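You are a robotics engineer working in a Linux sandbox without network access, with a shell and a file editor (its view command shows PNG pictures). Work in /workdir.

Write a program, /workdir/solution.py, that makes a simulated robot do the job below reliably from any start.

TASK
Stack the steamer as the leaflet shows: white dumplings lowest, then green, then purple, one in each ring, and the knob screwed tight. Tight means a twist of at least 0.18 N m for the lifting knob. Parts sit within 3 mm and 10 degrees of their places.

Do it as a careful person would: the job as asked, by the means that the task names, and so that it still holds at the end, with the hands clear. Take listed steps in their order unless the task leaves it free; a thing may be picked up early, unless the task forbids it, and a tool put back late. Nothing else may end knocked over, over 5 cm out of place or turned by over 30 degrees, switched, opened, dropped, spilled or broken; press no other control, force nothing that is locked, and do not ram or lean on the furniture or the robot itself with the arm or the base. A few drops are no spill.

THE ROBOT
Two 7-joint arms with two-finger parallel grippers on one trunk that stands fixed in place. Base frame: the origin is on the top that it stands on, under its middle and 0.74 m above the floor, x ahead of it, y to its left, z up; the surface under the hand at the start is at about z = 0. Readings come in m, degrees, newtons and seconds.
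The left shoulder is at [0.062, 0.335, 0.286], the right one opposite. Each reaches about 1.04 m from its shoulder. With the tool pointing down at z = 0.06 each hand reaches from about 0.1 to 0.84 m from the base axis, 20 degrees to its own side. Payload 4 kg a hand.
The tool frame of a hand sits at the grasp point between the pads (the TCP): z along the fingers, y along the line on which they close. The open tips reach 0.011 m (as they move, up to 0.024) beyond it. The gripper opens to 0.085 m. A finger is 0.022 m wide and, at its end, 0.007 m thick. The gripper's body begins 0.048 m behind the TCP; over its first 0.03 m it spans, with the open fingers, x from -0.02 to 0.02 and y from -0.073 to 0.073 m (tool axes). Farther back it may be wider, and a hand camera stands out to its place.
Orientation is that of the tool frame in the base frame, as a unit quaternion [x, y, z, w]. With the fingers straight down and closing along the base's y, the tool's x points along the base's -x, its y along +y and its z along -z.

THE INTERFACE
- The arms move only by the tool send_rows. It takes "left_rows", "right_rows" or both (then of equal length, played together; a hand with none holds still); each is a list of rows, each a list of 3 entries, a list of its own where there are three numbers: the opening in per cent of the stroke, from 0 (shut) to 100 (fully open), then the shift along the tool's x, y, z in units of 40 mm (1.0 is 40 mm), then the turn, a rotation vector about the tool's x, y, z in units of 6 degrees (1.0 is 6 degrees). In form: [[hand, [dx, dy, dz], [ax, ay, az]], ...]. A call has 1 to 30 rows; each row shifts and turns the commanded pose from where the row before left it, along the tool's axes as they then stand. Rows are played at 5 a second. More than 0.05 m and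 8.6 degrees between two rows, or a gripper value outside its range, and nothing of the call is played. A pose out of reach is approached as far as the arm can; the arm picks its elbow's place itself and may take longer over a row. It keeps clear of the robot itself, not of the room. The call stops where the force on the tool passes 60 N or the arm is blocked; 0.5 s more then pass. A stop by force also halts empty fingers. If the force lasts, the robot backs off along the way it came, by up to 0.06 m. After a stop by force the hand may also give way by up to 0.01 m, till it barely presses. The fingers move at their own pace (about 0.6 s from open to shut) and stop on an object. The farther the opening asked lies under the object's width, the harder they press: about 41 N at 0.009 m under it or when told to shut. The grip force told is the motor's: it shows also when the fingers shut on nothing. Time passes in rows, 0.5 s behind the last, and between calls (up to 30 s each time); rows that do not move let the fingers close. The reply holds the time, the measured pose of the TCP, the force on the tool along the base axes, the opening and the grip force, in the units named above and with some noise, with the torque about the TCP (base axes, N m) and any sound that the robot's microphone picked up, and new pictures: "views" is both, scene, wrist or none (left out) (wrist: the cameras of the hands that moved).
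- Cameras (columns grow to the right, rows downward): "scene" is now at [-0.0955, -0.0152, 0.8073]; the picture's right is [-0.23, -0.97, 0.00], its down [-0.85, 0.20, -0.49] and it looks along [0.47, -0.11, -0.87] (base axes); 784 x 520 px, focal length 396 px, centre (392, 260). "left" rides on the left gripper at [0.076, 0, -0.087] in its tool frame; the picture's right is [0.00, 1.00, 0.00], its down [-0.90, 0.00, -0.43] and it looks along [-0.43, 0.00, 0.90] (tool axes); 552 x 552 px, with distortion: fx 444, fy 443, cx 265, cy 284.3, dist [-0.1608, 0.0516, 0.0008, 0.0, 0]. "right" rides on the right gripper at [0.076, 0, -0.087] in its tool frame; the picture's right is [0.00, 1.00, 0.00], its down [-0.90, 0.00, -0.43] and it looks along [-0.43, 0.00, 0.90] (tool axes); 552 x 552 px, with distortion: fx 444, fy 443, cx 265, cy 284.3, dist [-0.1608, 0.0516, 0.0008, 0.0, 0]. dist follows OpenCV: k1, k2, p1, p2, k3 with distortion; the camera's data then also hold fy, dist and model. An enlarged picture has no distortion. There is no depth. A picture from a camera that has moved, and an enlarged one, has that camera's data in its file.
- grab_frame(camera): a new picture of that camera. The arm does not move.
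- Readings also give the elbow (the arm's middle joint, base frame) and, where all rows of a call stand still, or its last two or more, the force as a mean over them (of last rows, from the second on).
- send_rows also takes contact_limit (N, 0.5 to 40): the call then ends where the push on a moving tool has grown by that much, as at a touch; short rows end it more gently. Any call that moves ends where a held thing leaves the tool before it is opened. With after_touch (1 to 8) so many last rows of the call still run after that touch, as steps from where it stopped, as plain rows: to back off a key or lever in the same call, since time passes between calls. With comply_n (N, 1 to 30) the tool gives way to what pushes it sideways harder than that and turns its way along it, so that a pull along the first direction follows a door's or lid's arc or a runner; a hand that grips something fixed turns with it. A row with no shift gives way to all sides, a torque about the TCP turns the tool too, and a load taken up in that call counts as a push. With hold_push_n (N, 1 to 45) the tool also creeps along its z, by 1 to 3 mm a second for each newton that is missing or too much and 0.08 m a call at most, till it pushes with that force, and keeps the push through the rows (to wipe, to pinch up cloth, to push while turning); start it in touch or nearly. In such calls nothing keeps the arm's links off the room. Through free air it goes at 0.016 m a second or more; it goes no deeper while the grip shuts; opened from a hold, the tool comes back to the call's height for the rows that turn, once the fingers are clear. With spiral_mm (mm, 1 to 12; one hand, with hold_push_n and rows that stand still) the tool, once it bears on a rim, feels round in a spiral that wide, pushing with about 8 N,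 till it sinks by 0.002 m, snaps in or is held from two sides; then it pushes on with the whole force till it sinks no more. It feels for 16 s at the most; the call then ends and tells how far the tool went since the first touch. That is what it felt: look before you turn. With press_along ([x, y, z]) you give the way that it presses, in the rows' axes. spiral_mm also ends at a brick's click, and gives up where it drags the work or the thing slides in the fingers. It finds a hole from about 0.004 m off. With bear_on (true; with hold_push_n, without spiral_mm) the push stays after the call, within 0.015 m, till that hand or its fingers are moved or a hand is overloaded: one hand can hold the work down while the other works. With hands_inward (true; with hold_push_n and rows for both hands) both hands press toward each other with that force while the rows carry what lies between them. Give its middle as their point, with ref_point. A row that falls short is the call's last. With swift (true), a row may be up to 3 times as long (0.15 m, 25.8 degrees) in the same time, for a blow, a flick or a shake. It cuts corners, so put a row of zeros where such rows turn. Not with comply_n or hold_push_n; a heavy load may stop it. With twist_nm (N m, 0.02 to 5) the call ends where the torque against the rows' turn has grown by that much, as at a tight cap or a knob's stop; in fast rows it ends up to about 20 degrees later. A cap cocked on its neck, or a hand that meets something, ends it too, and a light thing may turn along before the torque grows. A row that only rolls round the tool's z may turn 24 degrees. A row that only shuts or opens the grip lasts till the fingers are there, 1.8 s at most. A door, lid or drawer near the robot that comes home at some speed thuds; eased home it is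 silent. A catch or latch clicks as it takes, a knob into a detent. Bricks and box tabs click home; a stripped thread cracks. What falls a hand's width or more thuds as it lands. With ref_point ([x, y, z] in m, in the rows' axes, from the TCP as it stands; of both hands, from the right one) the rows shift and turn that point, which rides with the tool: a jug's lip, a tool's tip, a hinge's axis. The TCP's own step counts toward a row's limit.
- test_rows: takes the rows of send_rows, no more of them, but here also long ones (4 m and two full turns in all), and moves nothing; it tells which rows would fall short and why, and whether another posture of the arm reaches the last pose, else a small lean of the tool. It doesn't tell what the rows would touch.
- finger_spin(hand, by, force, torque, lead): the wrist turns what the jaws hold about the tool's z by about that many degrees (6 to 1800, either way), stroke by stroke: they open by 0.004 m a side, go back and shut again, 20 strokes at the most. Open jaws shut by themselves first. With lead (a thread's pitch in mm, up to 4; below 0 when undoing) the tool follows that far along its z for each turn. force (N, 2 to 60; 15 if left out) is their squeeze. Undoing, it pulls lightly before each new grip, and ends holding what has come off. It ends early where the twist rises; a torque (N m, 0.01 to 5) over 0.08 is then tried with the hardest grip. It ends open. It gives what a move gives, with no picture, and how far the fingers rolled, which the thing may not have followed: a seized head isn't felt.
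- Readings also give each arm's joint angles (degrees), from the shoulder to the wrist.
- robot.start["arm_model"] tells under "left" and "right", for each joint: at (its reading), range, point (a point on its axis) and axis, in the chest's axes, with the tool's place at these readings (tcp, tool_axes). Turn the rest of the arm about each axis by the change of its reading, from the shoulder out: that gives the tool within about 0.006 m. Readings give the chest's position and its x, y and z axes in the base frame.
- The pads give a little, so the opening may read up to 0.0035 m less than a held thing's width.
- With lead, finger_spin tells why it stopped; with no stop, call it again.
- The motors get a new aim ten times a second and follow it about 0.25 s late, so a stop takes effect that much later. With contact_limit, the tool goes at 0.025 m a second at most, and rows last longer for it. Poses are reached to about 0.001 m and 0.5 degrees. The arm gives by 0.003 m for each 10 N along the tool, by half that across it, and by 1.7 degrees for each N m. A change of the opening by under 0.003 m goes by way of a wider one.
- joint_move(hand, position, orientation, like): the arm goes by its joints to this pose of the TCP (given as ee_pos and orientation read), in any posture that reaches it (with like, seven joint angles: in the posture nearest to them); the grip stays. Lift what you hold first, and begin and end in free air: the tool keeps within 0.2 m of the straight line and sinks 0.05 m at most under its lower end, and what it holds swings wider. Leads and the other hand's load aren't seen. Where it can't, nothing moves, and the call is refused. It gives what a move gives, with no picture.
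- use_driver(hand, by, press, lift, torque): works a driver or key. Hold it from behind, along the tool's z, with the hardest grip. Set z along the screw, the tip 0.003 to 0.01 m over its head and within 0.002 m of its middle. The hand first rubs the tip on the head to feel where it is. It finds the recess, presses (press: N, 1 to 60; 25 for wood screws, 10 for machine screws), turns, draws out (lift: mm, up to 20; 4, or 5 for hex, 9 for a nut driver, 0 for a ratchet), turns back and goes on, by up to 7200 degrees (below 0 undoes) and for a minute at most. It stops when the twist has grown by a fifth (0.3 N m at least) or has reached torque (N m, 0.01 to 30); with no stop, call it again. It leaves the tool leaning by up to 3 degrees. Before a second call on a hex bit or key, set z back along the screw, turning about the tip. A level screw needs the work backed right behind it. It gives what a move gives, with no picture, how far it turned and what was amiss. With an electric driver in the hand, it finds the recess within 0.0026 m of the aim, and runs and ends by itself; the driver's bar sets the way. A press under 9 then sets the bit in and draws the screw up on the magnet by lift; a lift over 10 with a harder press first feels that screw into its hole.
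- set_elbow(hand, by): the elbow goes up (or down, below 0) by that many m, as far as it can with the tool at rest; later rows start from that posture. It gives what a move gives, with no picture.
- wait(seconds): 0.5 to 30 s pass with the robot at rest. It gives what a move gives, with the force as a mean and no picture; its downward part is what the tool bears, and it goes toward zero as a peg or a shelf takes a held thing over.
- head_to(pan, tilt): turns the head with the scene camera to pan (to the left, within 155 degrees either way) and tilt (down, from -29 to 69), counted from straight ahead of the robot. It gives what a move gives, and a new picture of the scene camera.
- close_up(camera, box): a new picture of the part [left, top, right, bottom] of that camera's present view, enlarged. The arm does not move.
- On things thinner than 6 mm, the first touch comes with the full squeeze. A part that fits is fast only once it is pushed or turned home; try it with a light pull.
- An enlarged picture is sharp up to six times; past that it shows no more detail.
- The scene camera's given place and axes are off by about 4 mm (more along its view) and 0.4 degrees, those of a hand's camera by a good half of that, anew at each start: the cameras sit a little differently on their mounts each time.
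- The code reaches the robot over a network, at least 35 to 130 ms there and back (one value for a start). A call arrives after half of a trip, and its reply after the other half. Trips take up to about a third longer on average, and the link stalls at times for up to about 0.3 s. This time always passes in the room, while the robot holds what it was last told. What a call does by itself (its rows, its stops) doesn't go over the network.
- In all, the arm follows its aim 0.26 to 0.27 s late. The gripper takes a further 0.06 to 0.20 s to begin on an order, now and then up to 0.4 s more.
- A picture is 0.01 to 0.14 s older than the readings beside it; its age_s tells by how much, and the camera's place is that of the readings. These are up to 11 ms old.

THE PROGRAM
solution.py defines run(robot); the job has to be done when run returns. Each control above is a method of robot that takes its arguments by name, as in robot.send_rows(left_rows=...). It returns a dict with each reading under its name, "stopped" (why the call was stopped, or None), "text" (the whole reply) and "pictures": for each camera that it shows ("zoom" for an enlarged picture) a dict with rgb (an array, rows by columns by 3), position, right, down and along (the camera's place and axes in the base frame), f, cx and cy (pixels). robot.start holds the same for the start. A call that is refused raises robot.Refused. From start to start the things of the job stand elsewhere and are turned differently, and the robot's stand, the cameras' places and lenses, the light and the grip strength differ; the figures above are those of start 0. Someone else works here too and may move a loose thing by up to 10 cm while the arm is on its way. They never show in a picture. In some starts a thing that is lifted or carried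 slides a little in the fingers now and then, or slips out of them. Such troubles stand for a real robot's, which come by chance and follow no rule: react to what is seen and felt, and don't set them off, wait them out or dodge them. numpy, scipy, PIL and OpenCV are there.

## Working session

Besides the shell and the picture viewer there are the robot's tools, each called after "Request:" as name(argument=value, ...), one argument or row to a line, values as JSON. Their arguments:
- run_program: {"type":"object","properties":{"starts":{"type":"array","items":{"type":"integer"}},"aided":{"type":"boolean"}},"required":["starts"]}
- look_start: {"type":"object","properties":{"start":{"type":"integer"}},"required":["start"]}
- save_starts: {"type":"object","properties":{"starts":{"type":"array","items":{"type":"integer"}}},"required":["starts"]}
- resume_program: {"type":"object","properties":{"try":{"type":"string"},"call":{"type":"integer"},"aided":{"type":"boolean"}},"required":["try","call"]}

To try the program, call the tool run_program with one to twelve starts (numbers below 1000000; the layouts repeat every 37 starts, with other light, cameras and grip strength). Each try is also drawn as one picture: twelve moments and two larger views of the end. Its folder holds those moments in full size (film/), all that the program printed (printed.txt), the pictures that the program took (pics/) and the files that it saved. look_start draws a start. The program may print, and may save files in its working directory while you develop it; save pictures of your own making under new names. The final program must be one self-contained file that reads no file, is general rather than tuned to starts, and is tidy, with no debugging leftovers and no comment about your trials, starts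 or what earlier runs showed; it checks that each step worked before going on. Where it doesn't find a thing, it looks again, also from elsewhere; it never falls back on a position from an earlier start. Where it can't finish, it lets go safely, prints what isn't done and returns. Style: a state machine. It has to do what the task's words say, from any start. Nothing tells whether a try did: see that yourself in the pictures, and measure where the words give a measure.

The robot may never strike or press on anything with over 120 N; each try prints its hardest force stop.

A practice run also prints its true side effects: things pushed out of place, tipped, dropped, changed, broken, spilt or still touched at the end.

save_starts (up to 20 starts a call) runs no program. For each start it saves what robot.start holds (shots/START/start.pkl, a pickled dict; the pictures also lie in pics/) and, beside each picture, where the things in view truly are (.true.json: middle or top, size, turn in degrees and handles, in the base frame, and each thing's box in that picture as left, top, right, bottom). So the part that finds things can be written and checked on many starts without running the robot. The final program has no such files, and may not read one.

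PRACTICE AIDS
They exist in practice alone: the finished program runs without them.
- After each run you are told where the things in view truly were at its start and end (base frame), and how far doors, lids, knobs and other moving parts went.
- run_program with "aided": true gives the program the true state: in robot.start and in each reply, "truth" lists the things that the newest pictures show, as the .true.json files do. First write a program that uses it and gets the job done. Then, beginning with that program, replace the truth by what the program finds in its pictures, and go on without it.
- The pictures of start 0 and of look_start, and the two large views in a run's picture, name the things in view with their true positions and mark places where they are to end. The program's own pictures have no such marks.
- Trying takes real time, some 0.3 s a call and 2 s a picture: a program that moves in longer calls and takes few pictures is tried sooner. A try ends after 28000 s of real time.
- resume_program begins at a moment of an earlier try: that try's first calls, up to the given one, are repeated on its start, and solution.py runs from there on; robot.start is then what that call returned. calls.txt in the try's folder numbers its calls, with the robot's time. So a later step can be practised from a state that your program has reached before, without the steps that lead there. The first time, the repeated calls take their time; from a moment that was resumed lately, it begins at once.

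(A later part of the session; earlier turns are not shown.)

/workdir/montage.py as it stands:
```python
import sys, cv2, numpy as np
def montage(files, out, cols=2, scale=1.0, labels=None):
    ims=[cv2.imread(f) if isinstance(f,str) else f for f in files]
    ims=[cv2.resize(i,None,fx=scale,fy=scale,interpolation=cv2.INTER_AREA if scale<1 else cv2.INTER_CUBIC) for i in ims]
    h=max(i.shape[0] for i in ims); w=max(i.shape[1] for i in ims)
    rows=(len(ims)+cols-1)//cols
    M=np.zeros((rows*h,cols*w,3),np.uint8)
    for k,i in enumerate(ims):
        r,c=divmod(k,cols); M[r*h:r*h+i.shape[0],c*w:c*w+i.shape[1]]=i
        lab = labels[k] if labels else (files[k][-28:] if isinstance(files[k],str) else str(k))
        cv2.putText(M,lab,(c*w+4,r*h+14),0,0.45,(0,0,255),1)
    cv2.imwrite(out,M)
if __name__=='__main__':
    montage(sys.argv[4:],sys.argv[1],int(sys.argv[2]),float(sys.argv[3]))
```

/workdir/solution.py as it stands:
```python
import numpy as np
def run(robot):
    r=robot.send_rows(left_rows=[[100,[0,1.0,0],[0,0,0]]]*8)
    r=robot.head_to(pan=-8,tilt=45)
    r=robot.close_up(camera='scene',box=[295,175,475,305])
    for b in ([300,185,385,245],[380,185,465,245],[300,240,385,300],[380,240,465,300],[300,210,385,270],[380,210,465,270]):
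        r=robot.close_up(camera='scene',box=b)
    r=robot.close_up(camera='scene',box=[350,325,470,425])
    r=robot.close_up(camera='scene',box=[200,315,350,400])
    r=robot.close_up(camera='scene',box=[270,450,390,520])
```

View /workdir/tmp/m1.png

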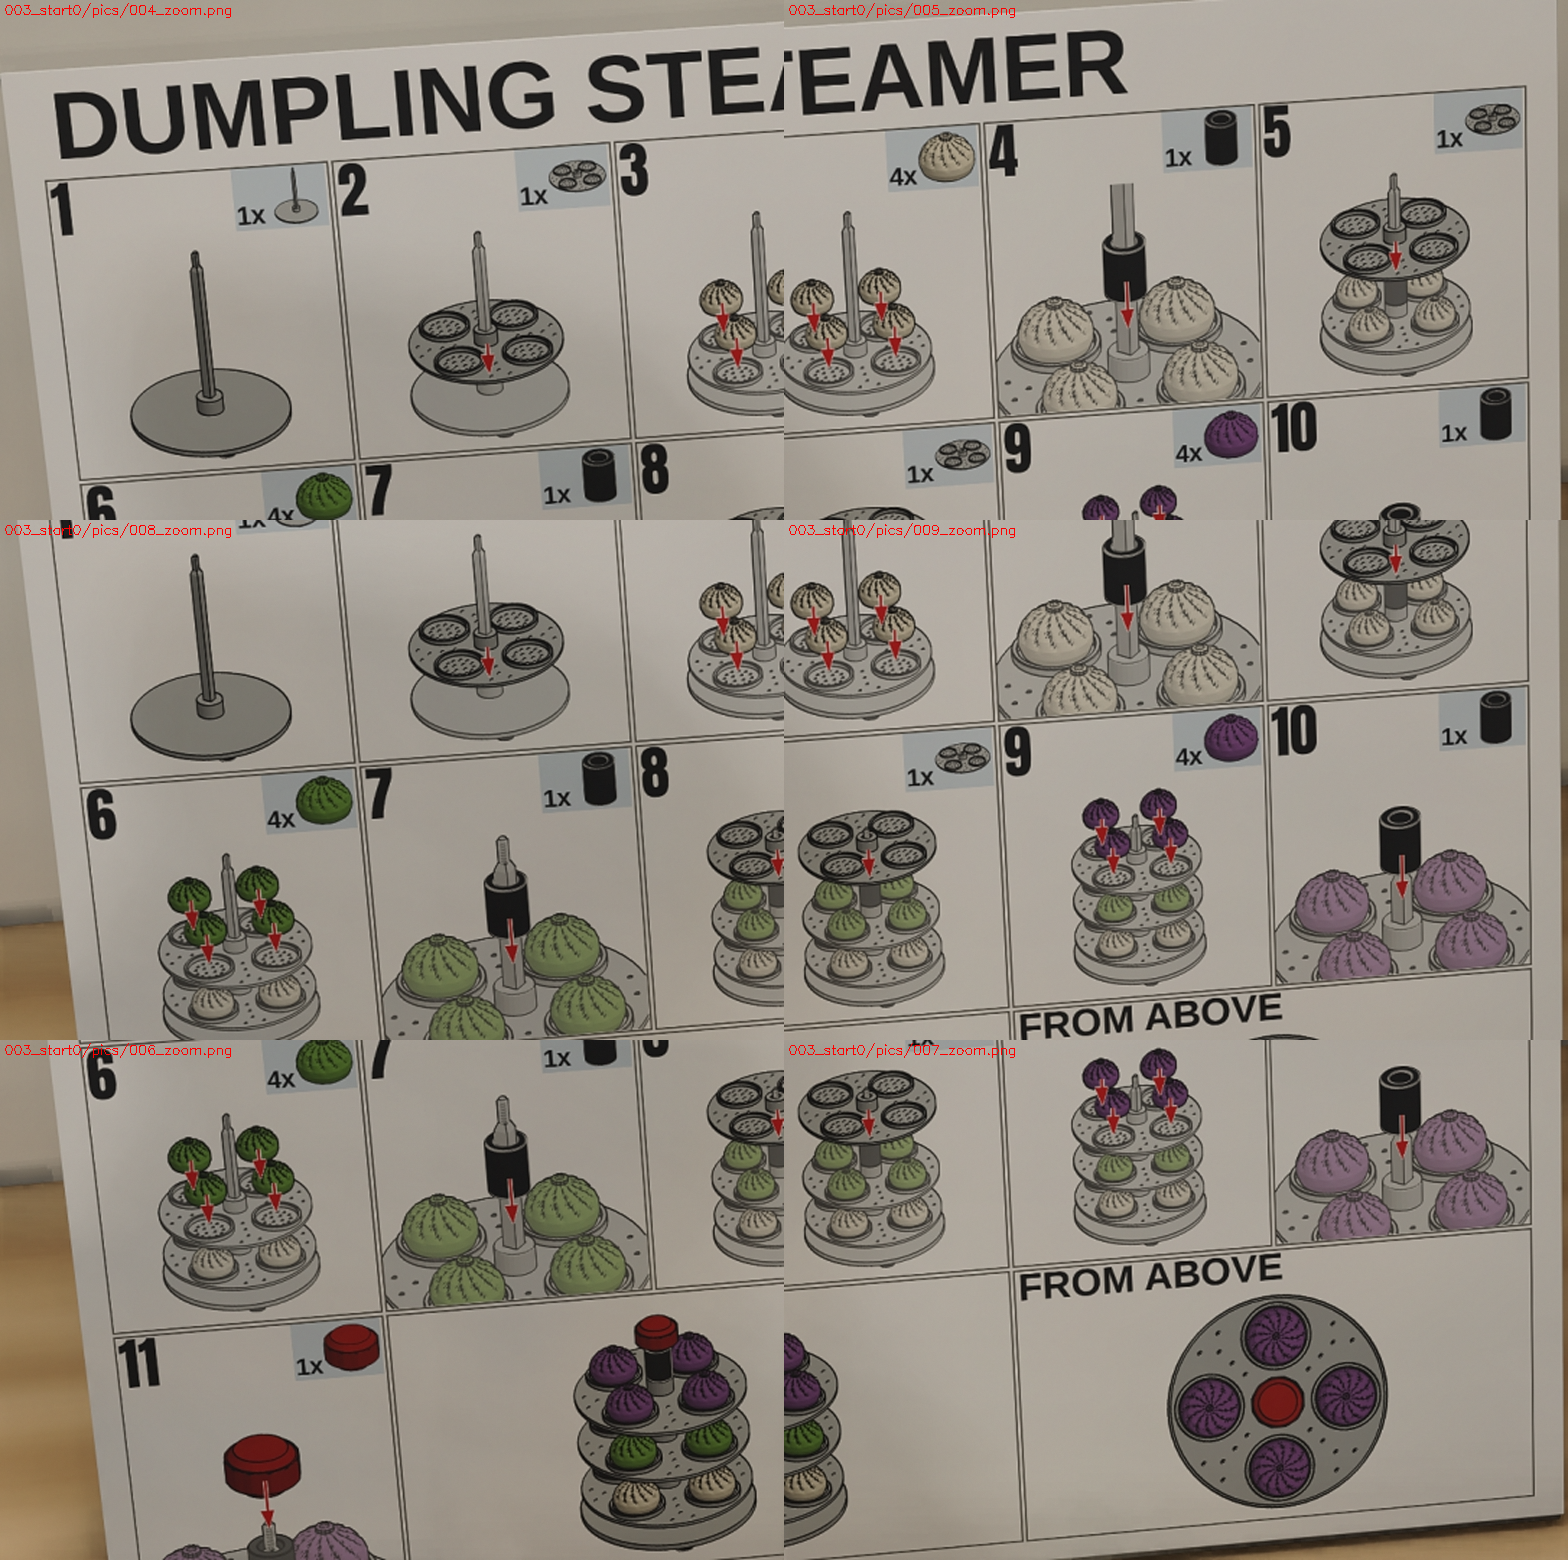

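View /workdir/tmp/m2.png

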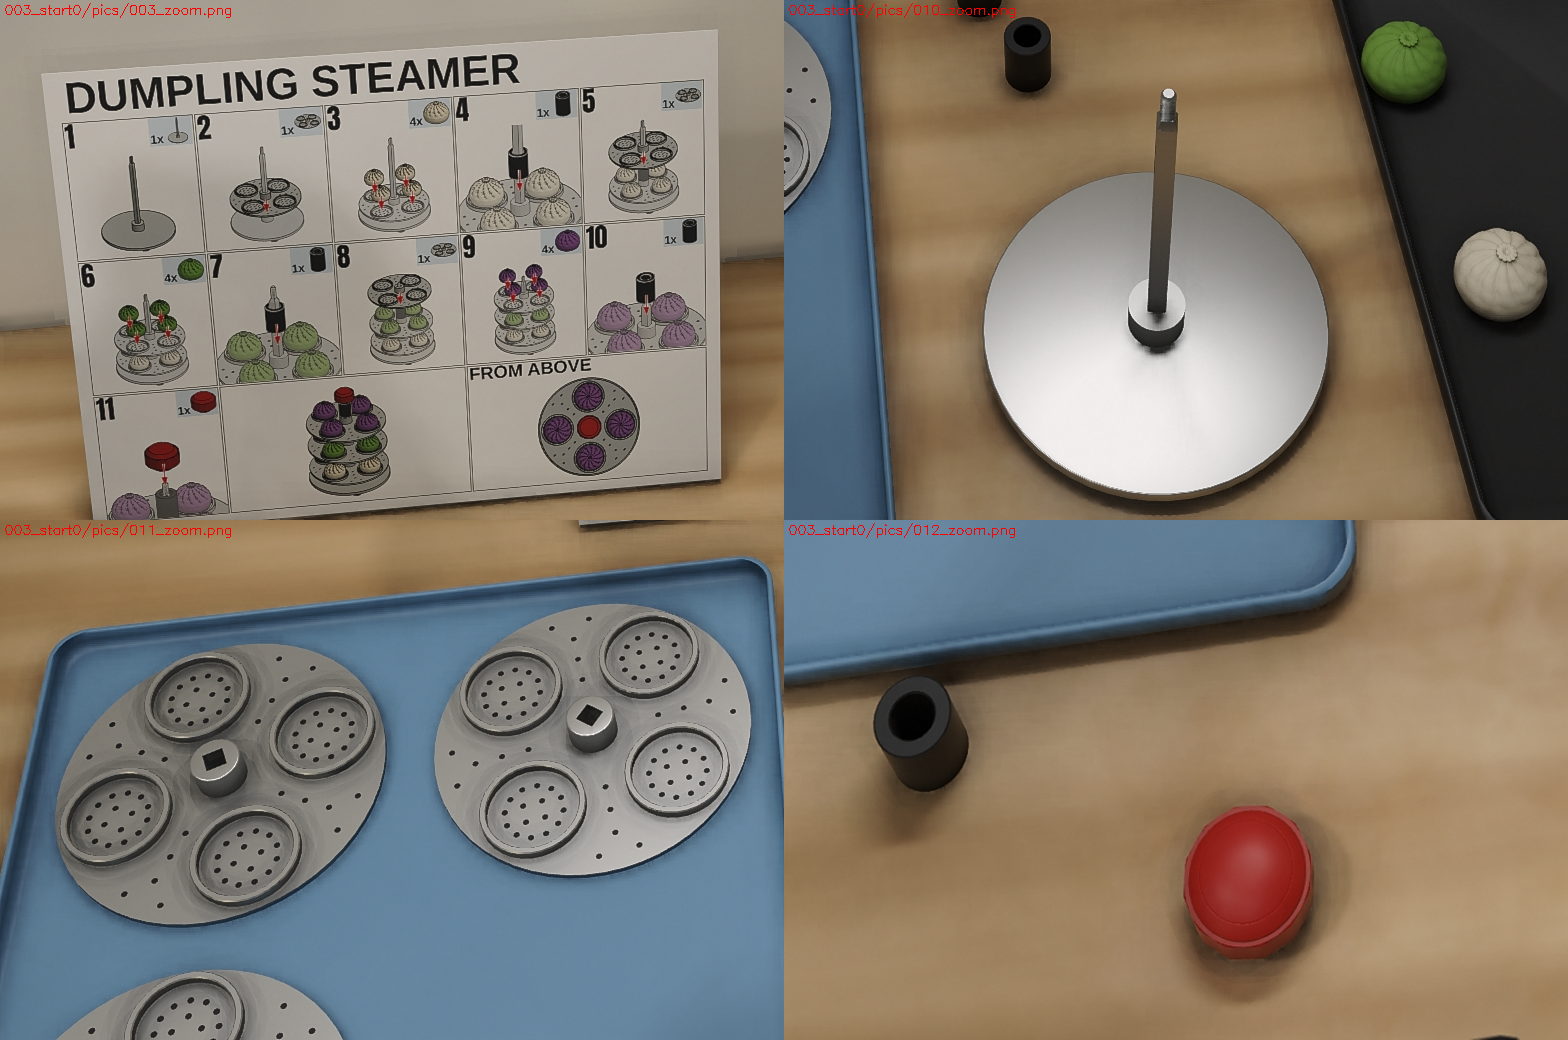

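```bash
cd /workdir; python3 - <<'E'
import json,pickle,numpy as np
for s in range(20):
    T=json.load(open(f'shots/{s}/pics/000_scene.true.json'))['things']
    st=pickle.load(open(f'shots/{s}/start.pkl','rb'))
    d={}
    for t in T: d.setdefault(t['name'],[]).append(t)
    print(s,'stand',d['steamer stand'][0]['centre'][:2],d['steamer stand'][0]['yaw'],'plates',[p['centre'][:2] for p in d['steaming plate']], {k:len(v) for k,v in d.items() if k not in('steamer stand','steaming plate')})
    print('    L',st['left_ee_pos'],st['left_orientation'],st['left_joint angles'],'R',st['right_ee_pos'],st['right_orientation'],st['right_joint angles'],st['head pan, tilt'], st['pictures']['scene']['position'], st['pictures']['scene']['f'], st['pictures']['left']['f'], st['chest position'])
    for t in T:
        if 'knob' in t['name'] or t['tilt']!=0 or t['name'] not in ('steamer stand','steaming plate','white dumpling','green dumpling','purple dumpling','spacer sleeve'): print('      ',t)
E
python3 montage.py tmp/m1.png 3 0.75 shots/{7,8,9,10,11,12,13,14,15,16,17,18}/pics/000_scene.png
```

```text
0 stand [0.334, -0.107] 169.0 plates [[0.466, 0.262], [0.466, 0.096], [0.3, 0.262]] {'white dumpling': 4, 'spacer sleeve': 2, 'green dumpling': 4, 'purple dumpling': 2}
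    L [0.4599, -0.0122, 0.359] [0.0, 1.0, -0.001, 0.0] [22.3, 35.0, -40.0, 55.2, 21.8, 96.1, 125.6] R [0.3552, -0.5316, 0.2927] [0.0, 1.0, 0.0, 0.0] [-11.4, 8.1, 26.8, 101.2, -3.9, 71.6, -140.8] [-13.3, 60.9] [-0.0955 -0.0152  0.8073] 396.4 444.0 [0.0001, 0.0, 0.2858]
1 stand [0.348, -0.222] -91.0 plates [[0.466, 0.162], [0.466, -0.004], [0.3, 0.162]] {'white dumpling': 3, 'spacer sleeve': 2, 'green dumpling': 3, 'purple dumpling': 4}
    L [0.3747, -0.038, 0.249] [0.0, 1.0, 0.0, 0.0] [38.4, 27.7, -17.2, 82.4, 8.4, 71.2, 123.5] R [0.4573, -0.4974, 0.3015] [0.0, 1.0, 0.0, 0.0] [8.6, 20.4, 45.0, 87.8, -14.6, 77.9, -142.3] [-19.0, 57.1] [-0.0933 -0.0231  0.8118] 307.5 444.0 [0.0001, -0.0002, 0.286]
2 stand [0.296, -0.05] -178.0 plates [[0.416, 0.312], [0.416, 0.146], [0.25, 0.312]] {'white dumpling': 3, 'spacer sleeve': 2, 'green dumpling': 4, 'purple dumpling': 3}
    L [0.543, -0.0234, 0.2834] [0.0, 1.0, 0.0, 0.0] [31.5, 43.2, -12.0, 47.8, 8.2, 89.7, 139.7] R [0.3798, -0.4991, 0.3516] [0.0, 1.0, 0.0, 0.0] [-0.5, 6.9, 31.8, 91.7, -3.7, 82.4, -147.4] [-7.1, 63.2] [-0.0971 -0.0078  0.8046] 301.5 444.0 [-0.0002, 0.0, 0.2856]
3 stand [0.319, -0.199] 88.0 plates [[0.466, 0.162], [0.466, -0.004], [0.3, 0.162]] {'white dumpling': 4, 'spacer sleeve': 2, 'green dumpling': 3, 'purple dumpling': 3}
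    L [0.5429, -0.027, 0.2906] [0.0, 1.0, 0.0, 0.0] [33.0, 43.3, -8.9, 45.8, 6.1, 91.2, 140.6] R [0.451, -0.6389, 0.2968] [0.0, 1.0, 0.0, 0.0] [-24.2, 27.3, 23.8, 74.2, -10.8, 80.6, -132.7] [-26.2, 56.3] [-0.0959 -0.0316  0.8128] 361.6 444.0 [0.0001, 0.0001, 0.2859]
4 stand [0.353, 0.139] 89.0 plates [[0.416, 0.512], [0.416, 0.346], [0.25, 0.512]] {'white dumpling': 4, 'spacer sleeve': 2, 'green dumpling': 4, 'purple dumpling': 2}
    L [0.3931, 0.239, 0.3479] [0.0, 1.0, 0.0, 0.0] [-43.7, 34.7, -99.5, 92.5, 34.2, 93.3, 124.4] R [0.4438, -0.1201, 0.3068] [0.0, 1.0, 0.0, 0.0] [2.8, 22.4, -38.0, 83.7, 13.8, 78.7, 138.6] [13.9, 62.6] [-0.0977  0.0153  0.8053] 343.3 444.0 [-0.0002, -0.0, 0.2859]
5 stand [0.401, 0.128] -177.0 plates [[0.416, 0.512], [0.416, 0.346], [0.25, 0.512]] {'white dumpling': 4, 'spacer sleeve': 2, 'green dumpling': 4, 'purple dumpling': 2}
    L [0.4315, 0.1591, 0.343] [0.0, 1.0, 0.0, 0.0] [-2.0, 16.8, -36.3, 83.5, 9.9, 82.9, 145.6] R [0.3988, -0.2287, 0.2856] [0.0, 1.0, 0.0, 0.0] [-16.4, 11.1, -39.0, 101.1, 7.3, 70.4, 155.5] [21.7, 68.4] [-0.1073  0.0211  0.7992] 383.4 444.0 [-0.0, -0.0, 0.2856]
6 stand [0.298, 0.149] -90.0 plates [[0.43, 0.526], [0.43, 0.36], [0.264, 0.526]] {'white dumpling': 4, 'spacer sleeve': 2, 'green dumpling': 4, 'purple dumpling': 2}
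    L [0.3973, 0.2315, 0.3448] [0.0, 1.0, 0.0, 0.0] [-26.0, 9.8, -49.7, 92.4, 7.6, 81.2, 155.5] R [0.4403, -0.1326, 0.3298] [0.0, 1.0, 0.001, 0.001] [0.2, 20.5, -39.3, 81.9, 13.0, 82.0, 140.5] [19.4, 66.1] [-0.1035  0.0198  0.8015] 345.5 444.0 [0.0001, -0.0001, 0.2858]
7 stand [0.363, -0.016] -88.0 plates [[0.466, 0.362], [0.466, 0.196], [0.3, 0.362]] {'white dumpling': 4, 'spacer sleeve': 2, 'green dumpling': 4, 'purple dumpling': 2}
    L [0.4463, 0.1103, 0.2493] [0.0, 1.0, 0.0, 0.0] [7.3, 25.0, -32.8, 89.9, 14.2, 69.3, 137.4] R [0.4569, -0.2943, 0.3347] [0.0, 1.0, 0.0, 0.0] [-44.0, 32.7, -83.0, 86.0, 32.5, 89.5, 142.0] [-4.8, 60.4] [-0.0935 -0.0056  0.8078] 323.8 444.0 [0.0, 0.0, 0.2859]
8 stand [0.298, 0.14] -90.0 plates [[0.416, 0.512], [0.416, 0.346], [0.25, 0.512]] {'white dumpling': 4, 'spacer sleeve': 2, 'green dumpling': 4, 'purple dumpling': 2}
    L [0.4593, 0.2904, 0.3004] [0.0, 1.0, 0.0, 0.0] [-40.3, 28.0, -70.3, 90.6, 26.7, 80.3, 147.6] R [0.4412, -0.129, 0.2653] [0.0, 1.0, 0.0, 0.0] [2.3, 23.0, -36.5, 90.4, 14.2, 71.2, 138.8] [19.2, 62.5] [-0.0993  0.0211  0.8054] 393.5 444.0 [0.0, -0.0001, 0.2857]
9 stand [0.364, 0.146] 8.0 plates [[0.466, 0.512], [0.466, 0.346], [0.3, 0.512]] {'white dumpling': 4, 'spacer sleeve': 2, 'green dumpling': 4, 'purple dumpling': 2}
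    L [0.4234, 0.4236, 0.2592] [0.0, 1.0, 0.0, 0.0] [17.8, 13.6, 40.4, 103.1, -9.6, 66.7, -154.4] R [0.3738, -0.042, 0.3537] [0.0, 1.0, 0.0, 0.0] [42.1, 15.5, -0.3, 79.6, 0.1, 84.9, 137.6] [21.3, 53.1] [-0.0903  0.0271  0.8168] 292.3 444.0 [0.0001, 0.0, 0.2859]
10 stand [0.354, -0.021] -84.0 plates [[0.466, 0.362], [0.466, 0.196], [0.3, 0.362]] {'white dumpling': 4, 'spacer sleeve': 2, 'green dumpling': 4, 'purple dumpling': 2}
    L [0.4226, 0.1812, 0.3266] [0.0, 1.0, 0.0, 0.0] [-2.4, 14.0, -31.5, 89.1, 7.4, 79.1, 150.2] R [0.4948, -0.2253, 0.2729] [0.001, 1.0, 0.0, 0.001] [-24.4, 33.7, -63.4, 86.0, 30.4, 79.0, 139.0] [-0.4, 60.8] [-9.370e-02 -5.000e-04  8.074e-01] 387.8 444.0 [-0.0001, 0.0001, 0.2859]
11 stand [0.355, -0.222] -98.0 plates [[0.466, 0.162], [0.466, -0.004], [0.3, 0.162]] {'white dumpling': 4, 'spacer sleeve': 3, 'green dumpling': 3, 'purple dumpling': 2}
    L [0.4518, -0.0862, 0.2542] [0.0, 1.0, 0.0, 0.0] [51.0, 38.4, 9.0, 61.3, -5.7, 80.7, 137.1] R [0.4051, -0.4477, 0.2986] [0.0, 1.0, 0.0, 0.0] [16.5, 9.8, 42.3, 99.6, -6.9, 73.2, -152.6] [-15.4, 61.2] [-0.0964 -0.0176  0.8069] 306.8 444.0 [0.0, 0.0001, 0.2856]
12 stand [0.344, -0.016] -85.0 plates [[0.466, 0.362], [0.466, 0.196], [0.3, 0.362]] {'white dumpling': 4, 'spacer sleeve': 2, 'green dumpling': 4, 'purple dumpling': 2}
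    L [0.5425, -0.0316, 0.3173] [0.0, 1.0, 0.0, 0.0] [33.2, 44.2, -10.8, 39.3, 7.6, 96.9, 139.9] R [0.4212, -0.5099, 0.3579] [0.0, 1.0, 0.0, 0.0] [7.3, 14.4, 45.2, 84.1, -10.2, 85.7, -142.3] [0.5, 58.8] [-9.130e-02  6.000e-04  8.097e-01] 349.3 444.0 [-0.0001, 0.0001, 0.2857]
13 stand [0.298, 0.149] -90.0 plates [[0.416, 0.512], [0.416, 0.346], [0.25, 0.512]] {'white dumpling': 4, 'spacer sleeve': 2, 'green dumpling': 4, 'purple dumpling': 2}
    L [0.4002, 0.2261, 0.3319] [0.0, 1.0, 0.0, 0.0] [-26.9, 11.7, -53.0, 93.7, 9.5, 79.3, 152.8] R [0.4511, -0.0894, 0.2981] [0.0, 1.0, 0.0, 0.0] [12.1, 24.1, -29.7, 80.8, 12.0, 78.1, 137.9] [12.8, 67.2] [-0.1031  0.0129  0.8003] 342.8 444.0 [0.0, -0.0002, 0.286]
14 stand [0.361, -0.023] -87.0 plates [[0.466, 0.362], [0.466, 0.196], [0.3, 0.362]] {'white dumpling': 4, 'spacer sleeve': 2, 'green dumpling': 4, 'purple dumpling': 2}
    L [0.5365, 0.0862, 0.2729] [0.0, 1.0, 0.0, 0.0] [12.2, 35.4, -28.3, 67.4, 16.1, 80.9, 141.5] R [0.3789, -0.2608, 0.3486] [0.0, 1.0, 0.0, 0.0] [121.1, -29.9, 74.8, 98.3, 28.8, 90.2, 131.6] [-1.2, 63.2] [-0.0965 -0.0014  0.8047] 301.3 444.0 [-0.0001, -0.0, 0.2859]
15 stand [0.353, -0.029] -92.0 plates [[0.466, 0.362], [0.466, 0.196], [0.3, 0.362]] {'white dumpling': 4, 'spacer sleeve': 2, 'green dumpling': 4, 'purple dumpling': 2}
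    L [0.4506, 0.0919, 0.286] [0.0, 1.0, 0.0, 0.0] [13.5, 23.8, -26.7, 82.9, 10.8, 75.8, 139.1] R [0.4395, -0.3197, 0.2937] [-0.001, 1.0, 0.0, 0.001] [-127.7, -47.1, -74.8, 95.3, -45.5, 97.3, -128.0] [-8.2, 66.0] [-0.1007 -0.0086  0.8016] 387.2 444.0 [0.0001, -0.0, 0.2858]
16 stand [0.364, -0.016] -88.0 plates [[0.466, 0.362], [0.466, 0.196], [0.3, 0.362]] {'white dumpling': 4, 'spacer sleeve': 2, 'green dumpling': 4, 'purple dumpling': 2}
    L [0.4583, 0.0372, 0.2527] [0.0, 1.0, 0.0, 0.0] [23.8, 29.3, -20.1, 79.7, 10.1, 72.8, 135.4] R [0.4748, -0.357, 0.3207] [0.0, 1.0, 0.0, 0.0] [38.4, 20.8, 60.5, 88.1, -18.2, 81.7, -156.9] [-1.1, 60.0] [-0.0928 -0.0014  0.8082] 404.6 444.0 [-0.0, 0.0001, 0.2859]
17 stand [0.341, -0.221] -84.0 plates [[0.466, 0.162], [0.466, -0.004], [0.3, 0.162]] {'white dumpling': 3, 'spacer sleeve': 2, 'green dumpling': 4, 'purple dumpling': 3}
    L [0.5434, -0.0059, 0.3033] [0.0, 1.0, 0.0, 0.0] [31.5, 41.1, -8.0, 47.6, 5.3, 91.6, 142.6] R [0.3762, -0.5146, 0.3359] [0.0, 1.0, 0.0, 0.0] [-2.5, 7.9, 32.8, 93.6, -4.4, 79.7, -144.2] [-20.0, 59.7] [-0.0964 -0.0232  0.8086] 350.8 444.0 [-0.0001, -0.0002, 0.2858]
18 stand [0.394, -0.109] -13.0 plates [[0.466, 0.262], [0.466, 0.096], [0.3, 0.262]] {'white dumpling': 4, 'spacer sleeve': 2, 'green dumpling': 3, 'purple dumpling': 3}
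    L [0.4589, -0.0275, 0.359] [0.0, 1.0, -0.001, 0.0] [27.3, 35.2, -32.8, 52.6, 18.3, 96.3, 127.0] R [0.3934, -0.4881, 0.3537] [0.0, 1.0, 0.0, 0.0] [3.1, 8.1, 33.9, 90.3, -4.5, 83.0, -149.0] [-6.9, 59.9] [-0.0932 -0.0081  0.8084] 299.4 444.0 [0.0001, -0.0, 0.2859]
19 stand [0.365, -0.02] -87.0 plates [[0.466, 0.362], [0.466, 0.196], [0.3, 0.362]] {'white dumpling': 4, 'spacer sleeve': 2, 'green dumpling': 4, 'purple dumpling': 2}
    L [0.455, 0.0649, 0.2629] [0.0, 1.0, 0.0, 0.0] [19.5, 26.7, -22.2, 82.3, 10.2, 73.1, 137.5] R [0.4164, -0.3498, 0.3365] [0.001, 1.0, 0.0, 0.001] [113.1, -31.7, 82.2, 95.7, 31.5, 89.2, 147.2] [1.2, 68.4] [-0.1032  0.0012  0.7992] 353.0 444.0 [-0.0001, 0.0001, 0.2857]
```

View /workdir/tmp/m1.png

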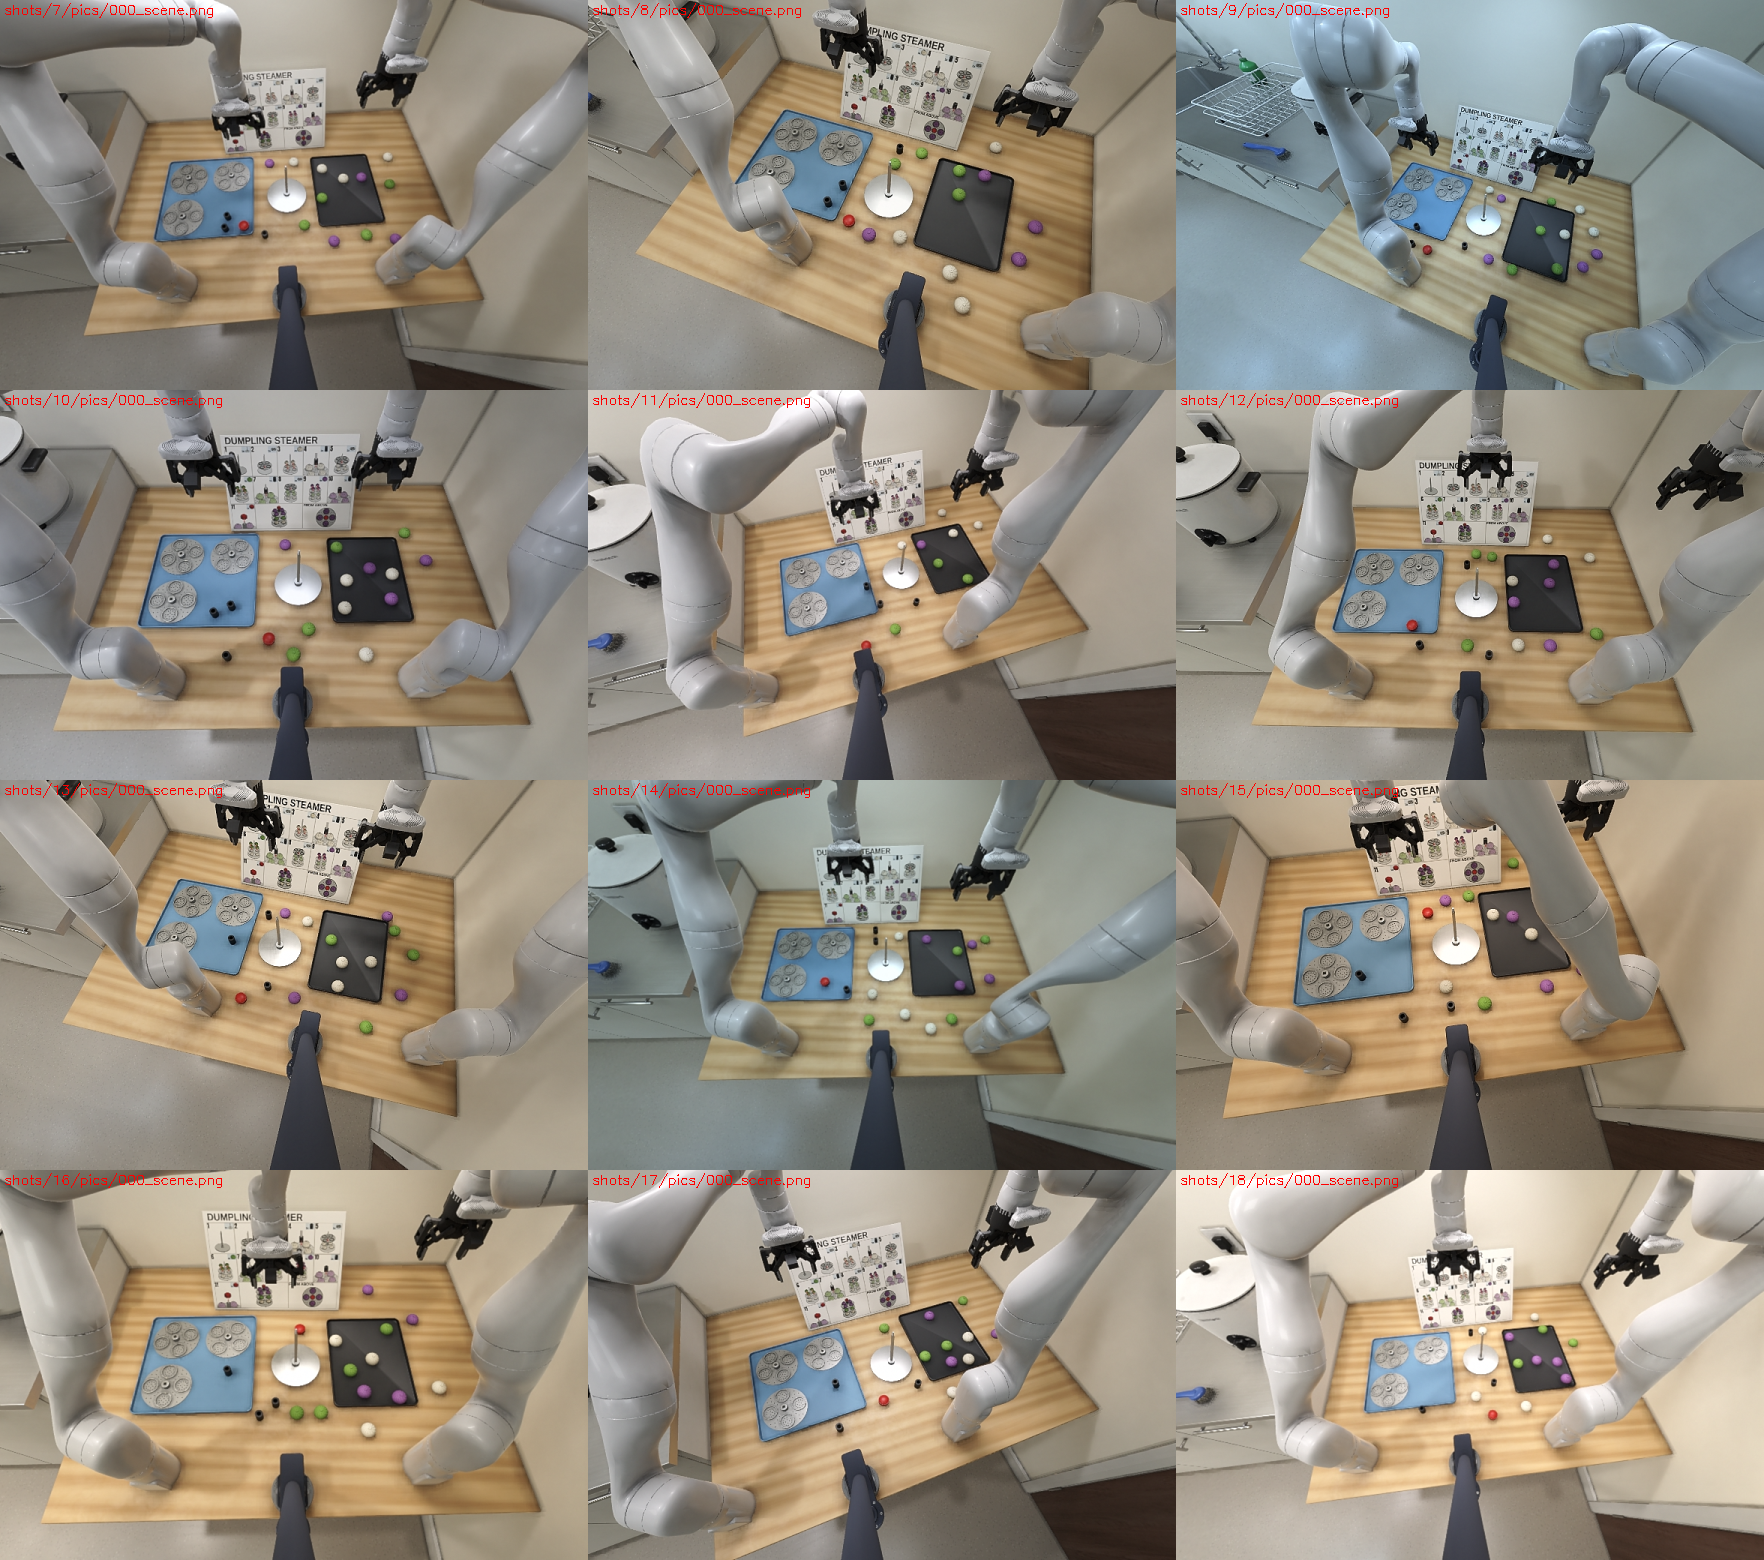

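```bash
cd /workdir; cat > ortho.py <<'E'
import json,pickle,numpy as np,cv2
def ortho(p,z=0,res=0.002,xr=(-0.2,1.0),yr=(-0.9,0.9)):
    xs=np.arange(xr[1],xr[0],-res); ys=np.arange(yr[1],yr[0],-res)
    X,Y=np.meshgrid(xs,ys,indexing='ij')
    P=np.stack([X,Y,np.full_like(X,z)],-1)-p['position']
    d=P@p['along']; u=P@p['right']/d*p['f']+p['cx']; v=P@p['down']/d*p['f']+p['cy']
    return cv2.remap(p['rgb'][...,::-1].copy(),u.astype('f4'),v.astype('f4'),cv2.INTER_LINEAR)
if __name__=='__main__':
    ims=[]
    for s in (12,1,6,2):
        st=pickle.load(open(f'shots/{s}/start.pkl','rb'))
        im=ortho(st['pictures']['scene'])
        for x in np.arange(-0.2,1.0,0.1):
            r=int((1.0-x)/0.002); cv2.line(im,(0,r),(900,r),(255,255,0),1); cv2.putText(im,f'{x:.1f}',(0,r),0,0.4,(0,0,255))
        for y in np.arange(-0.9,0.9,0.1):
            c=int((0.9-y)/0.002); cv2.line(im,(c,0),(c,600),(255,255,0),1); cv2.putText(im,f'{y:.1f}',(c,590),0,0.4,(0,0,255))
        ims.append(im)
    from montage import montage
    montage(ims,'tmp/m1.png',2,1)
    im=np.full((500,1500,3),255,np.uint8)
    col={'white dumpling':(150,150,150),'green dumpling':(0,180,0),'purple dumpling':(200,0,200),'spacer sleeve':(0,0,0),'steamer stand':(255,0,0),'steaming plate':(0,140,255)}
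    for s in range(20):
        T=json.load(open(f'shots/{s}/pics/000_scene.true.json'))['things']
        pl=np.array([t['centre'][:2] for t in T if t['name']=='steaming plate']); off=pl.max(0)-[0.466,0.362]
        for t in T:
            for k,o in enumerate((np.zeros(2),off)):
                c=np.array(t['centre'][:2])-o
                cv2.circle(im,(int(375+750*k-c[1]*500),int(420-c[0]*500)),3,col[t['name']],-1)
    for y in (0.33,-0.33): cv2.circle(im,(int(375-y*500),390),23,(0,0,255),1)
    for k in (0,1):
      for x in np.arange(0,0.8,0.1): cv2.putText(im,f'{x:.1f}',(750*k,int(420-x*500)),0,0.4,(0,0,255))
      for y in np.arange(-0.7,0.8,0.1): cv2.putText(im,f'|{y:.1f}',(int(375+750*k-y*500),490),0,0.4,(0,0,255))
    cv2.imwrite('tmp/m2.png',im)
E
python3 ortho.py
```

```text
(no output)
```

View /workdir/tmp/m1.png

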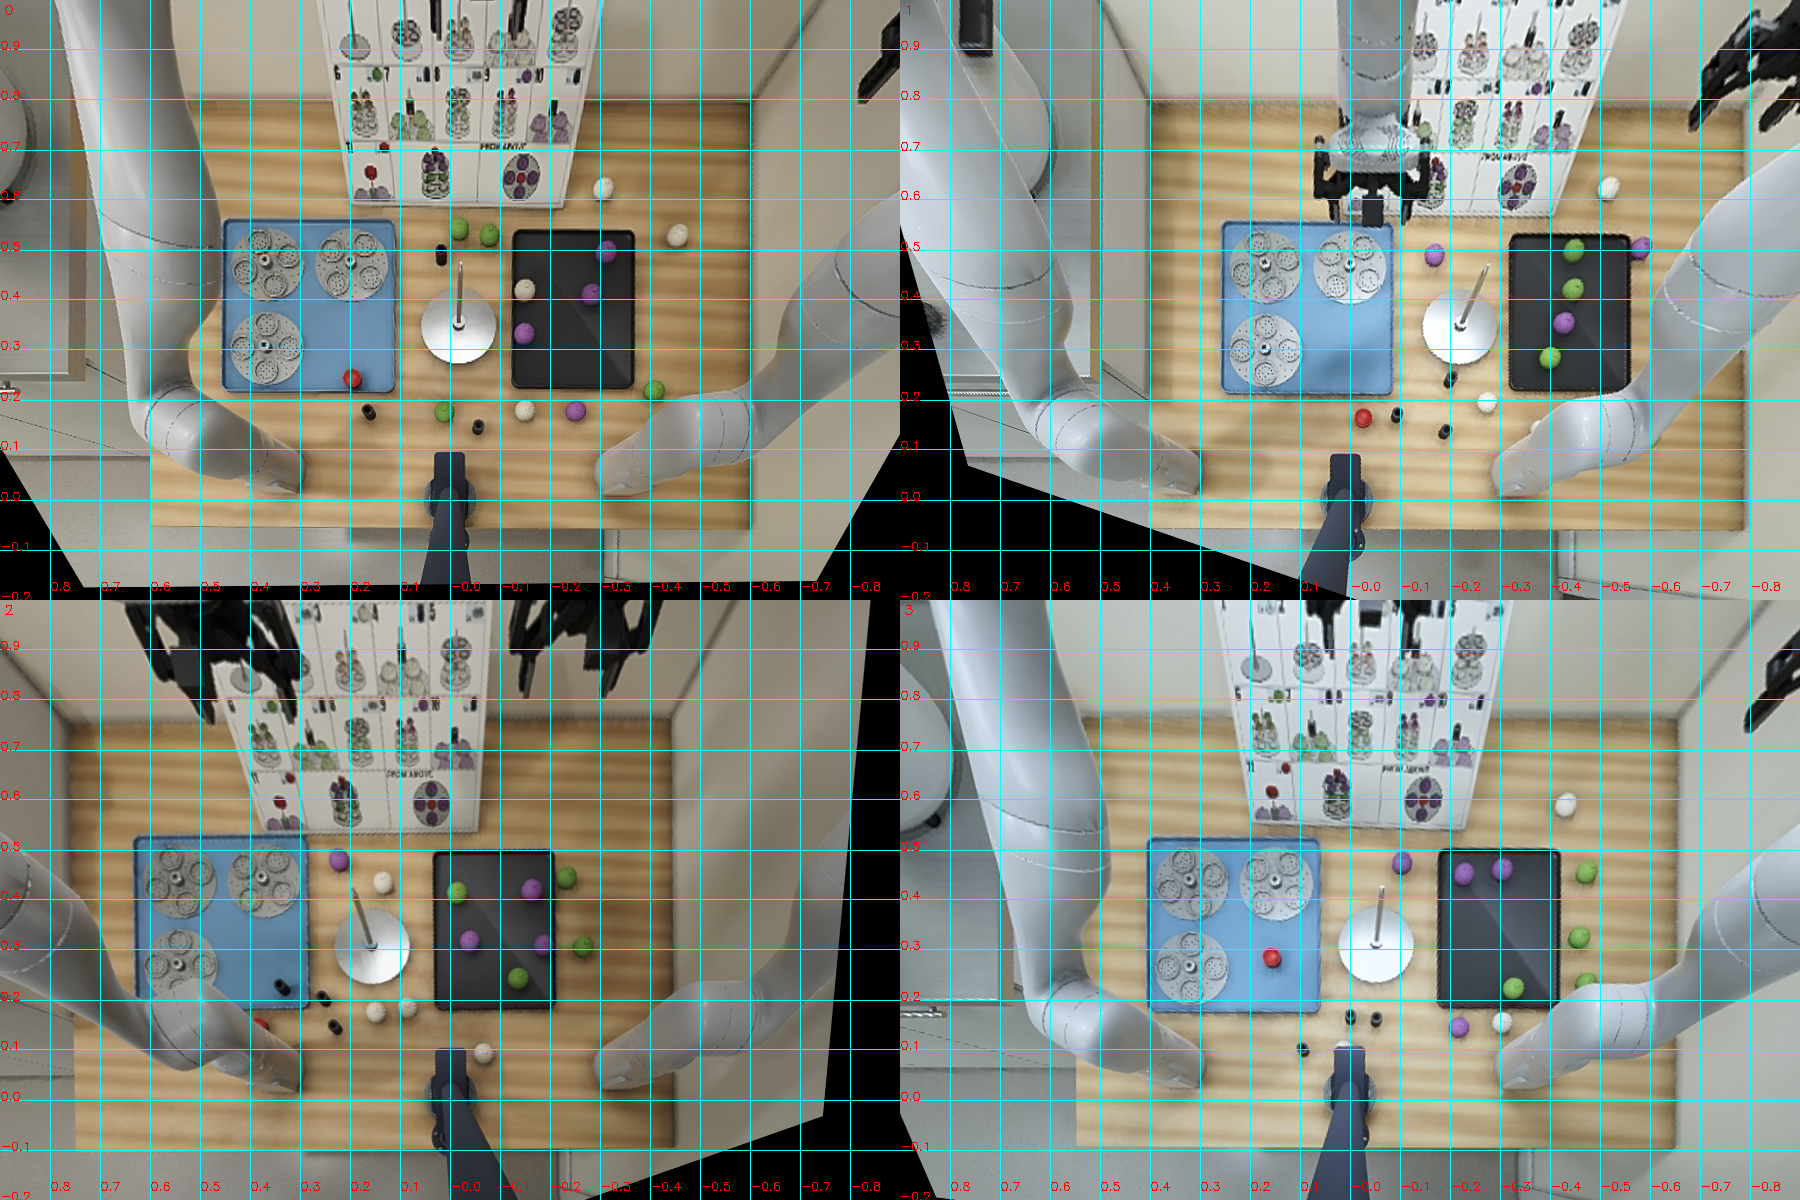

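View /workdir/tmp/m2.png

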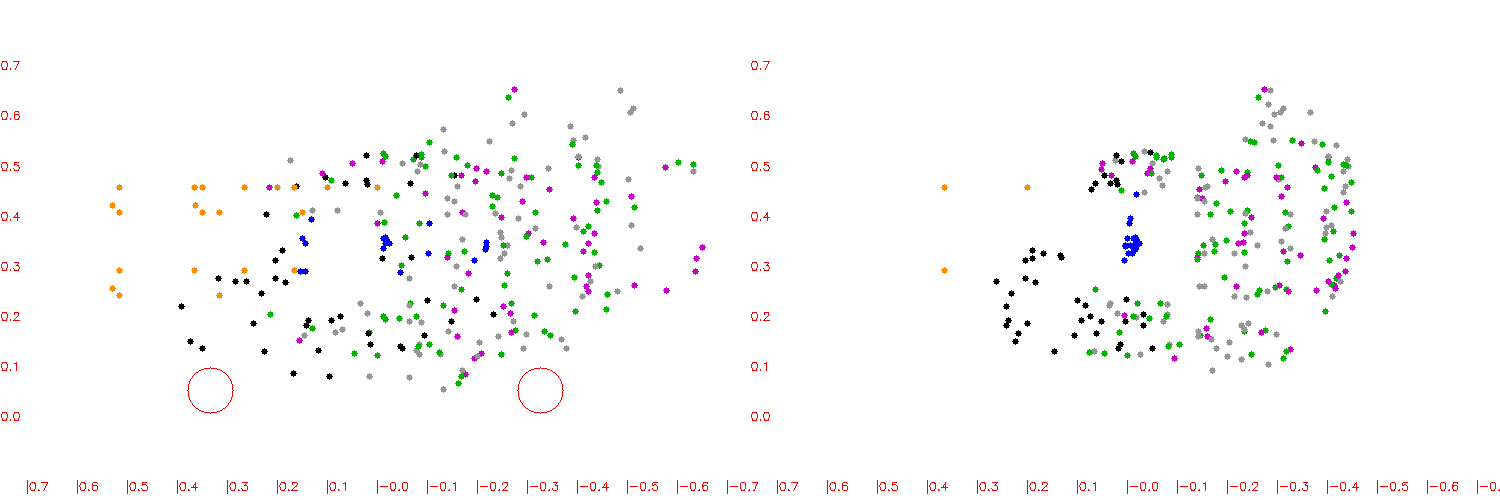

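```bash
cd /workdir; mkdir -p dev; cat > dev/lib0.py <<'E'
import numpy as np, cv2, pickle
from scipy.spatial.transform import Rotation as Rot
np.set_printoptions(precision=4,suppress=True,linewidth=200)
def hand_R(az,tilt):
    """tool x (camera side) points to azimuth az; tilt>0 swings the fingertips toward the camera side (camera up)."""
    a,t=np.radians(az),np.radians(tilt)
    h=np.array([np.cos(a),np.sin(a),0]); up=np.array([0,0,1.])
    z=np.sin(t)*h-np.cos(t)*up; x=np.cos(t)*h+np.sin(t)*up
    return np.column_stack([x,np.cross(z,x),z])
class Bot:
    def __init__(s,robot):
        s.r=robot; s.last=robot.start; s.grip={'left':100,'right':100}; s.log=[]
    def pose(s,h):
        return np.array(s.last[h+'_ee_pos']),Rot.from_quat(s.last[h+'_orientation']).as_matrix()
    def take(s,r):
        if 'left_ee_pos' in r: s.last=r
        s.log.append({k:(v if k!='pictures' else {c:{a:b for a,b in p.items() if a!='rgb'} for c,p in v.items()}) for k,v in r.items()})
        return r
    def rows(s,h,way,step=0.04,turn=8.0):
        p,R=s.pose(h); rows=[]
        for q,Q in way:
            q=np.array(q,float)
            rv=Rot.from_matrix(R.T@Q).as_rotvec()
            n=max(1,int(np.ceil(max(np.linalg.norm(q-p)/step,np.degrees(np.linalg.norm(rv))/turn))))
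            d=(q-p)/n
            for i in range(n):
                rows.append([s.grip[h],(R.T@d/0.04).tolist(),(np.degrees(rv)/n/6).tolist()])
                R=R@Rot.from_rotvec(rv/n).as_matrix()
            p=q
        return rows
    def go(s,h,way,step=0.04,turn=8.0,**kw):
        rows=s.rows(h,way,step,turn)
        for i in range(0,len(rows),30):
            k=dict(kw)
            if i+30<len(rows): k.pop('views',None)
            r=s.take(s.r.send_rows(**{h+'_rows':rows[i:i+30]},**k))
            if r['stopped']: break
        s.show(h,way[-1])
        return r
    def show(s,h,goal=None):
        p,R=s.pose(h); r=s.last
        e='' if goal is None else f"err {(p-goal[0])*1000} {np.degrees(Rot.from_matrix(R@goal[1].T).as_rotvec())}"
        print(len(s.log),r['clock'],h,p,e,'q',r[h+'_joint angles'],'F',r[h+'_ft_force'],'M',r[h+'_moment'],'op',r[h+'_opening'],r[h+'_finger_force'],'stop',r['stopped'])
        extra=[l for l in r['text'].split('\n') if not l.startswith(('left_','right_','chest','head','clock'))]
        if extra: print('    ',extra)
    def setgrip(s,h,g,**kw):
        s.grip[h]=g
        r=s.take(s.r.send_rows(**{h+'_rows':[[g,[0,0,0],[0,0,0]]]},**kw)); s.show(h); return r
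    def zoom(s,cam,box): return s.take(s.r.close_up(camera=cam,box=[int(round(b)) for b in box]))['pictures']['zoom']
    def frame(s,cam): return s.take(s.r.grab_frame(camera=cam))['pictures'][cam]
    def save(s): pickle.dump(s.log,open('log.pkl','wb'))
def proj(p,X):
    P=np.asarray(X,float)-p['position']; d=P@p['along']; x=P@p['right']/d; y=P@p['down']/d
    if 'dist' in p:
        k1,k2,p1,p2,k3=p['dist']; r2=x*x+y*y; f=1+k1*r2+k2*r2*r2+k3*r2**3
        x,y=x*f+2*p1*x*y+p2*(r2+2*x*x),y*f+p1*(r2+2*y*y)+2*p2*x*y
    return np.stack([x*p['f']+p['cx'],y*p.get('fy',p['f'])+p['cy']],-1)
def zoom_at(b,cam,pic,X,half):
    u,v=proj(pic,X); H,W=pic['rgb'].shape[:2]
    return b.zoom(cam,[max(0,u-half*W/H),max(0,v-half),min(W,u+half*W/H),min(H,v+half)])
E
cat > dev/e1.py <<'E'
def run(robot):
    b=Bot(robot)
    # left hand: camera to +x or -x etc, seen by the scene camera
    P=np.array([0.33,0.12,0.30])
    b.go('left',[(P,hand_R(180,0))])
    r=b.take(robot.head_to(pan=10,tilt=45))
    pic=r['pictures']['scene']
    zoom_at(b,'scene',pic,P+[0,0,0.08],100)
    b.go('left',[(P,hand_R(270,0))])
    zoom_at(b,'scene',pic,P+[0,0,0.08],100)
    b.go('left',[(P,hand_R(270,55))])
    zoom_at(b,'scene',pic,P+[0,0.06,0.06],100)
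    b.setgrip('left',25)
    zoom_at(b,'scene',pic,P+[0,0.06,0.06],100)
    b.go('left',[(P,hand_R(0,55))],views='both')
    # right camera looks at the left hand from the side
    Q=np.array([0.28,-0.15,0.33])
    b.go('right',[(Q,hand_R(135,0)),(Q,hand_R(90,60)),(Q-[0,0,0.05],hand_R(90,115))],views='both')
    b.zoom('right',[100,100,450,450])
    b.setgrip('left',100)
    b.zoom('right',[100,100,450,450])
    b.save()
E
cat dev/lib0.py dev/e1.py > solution.py
```

```text
(no output)
```

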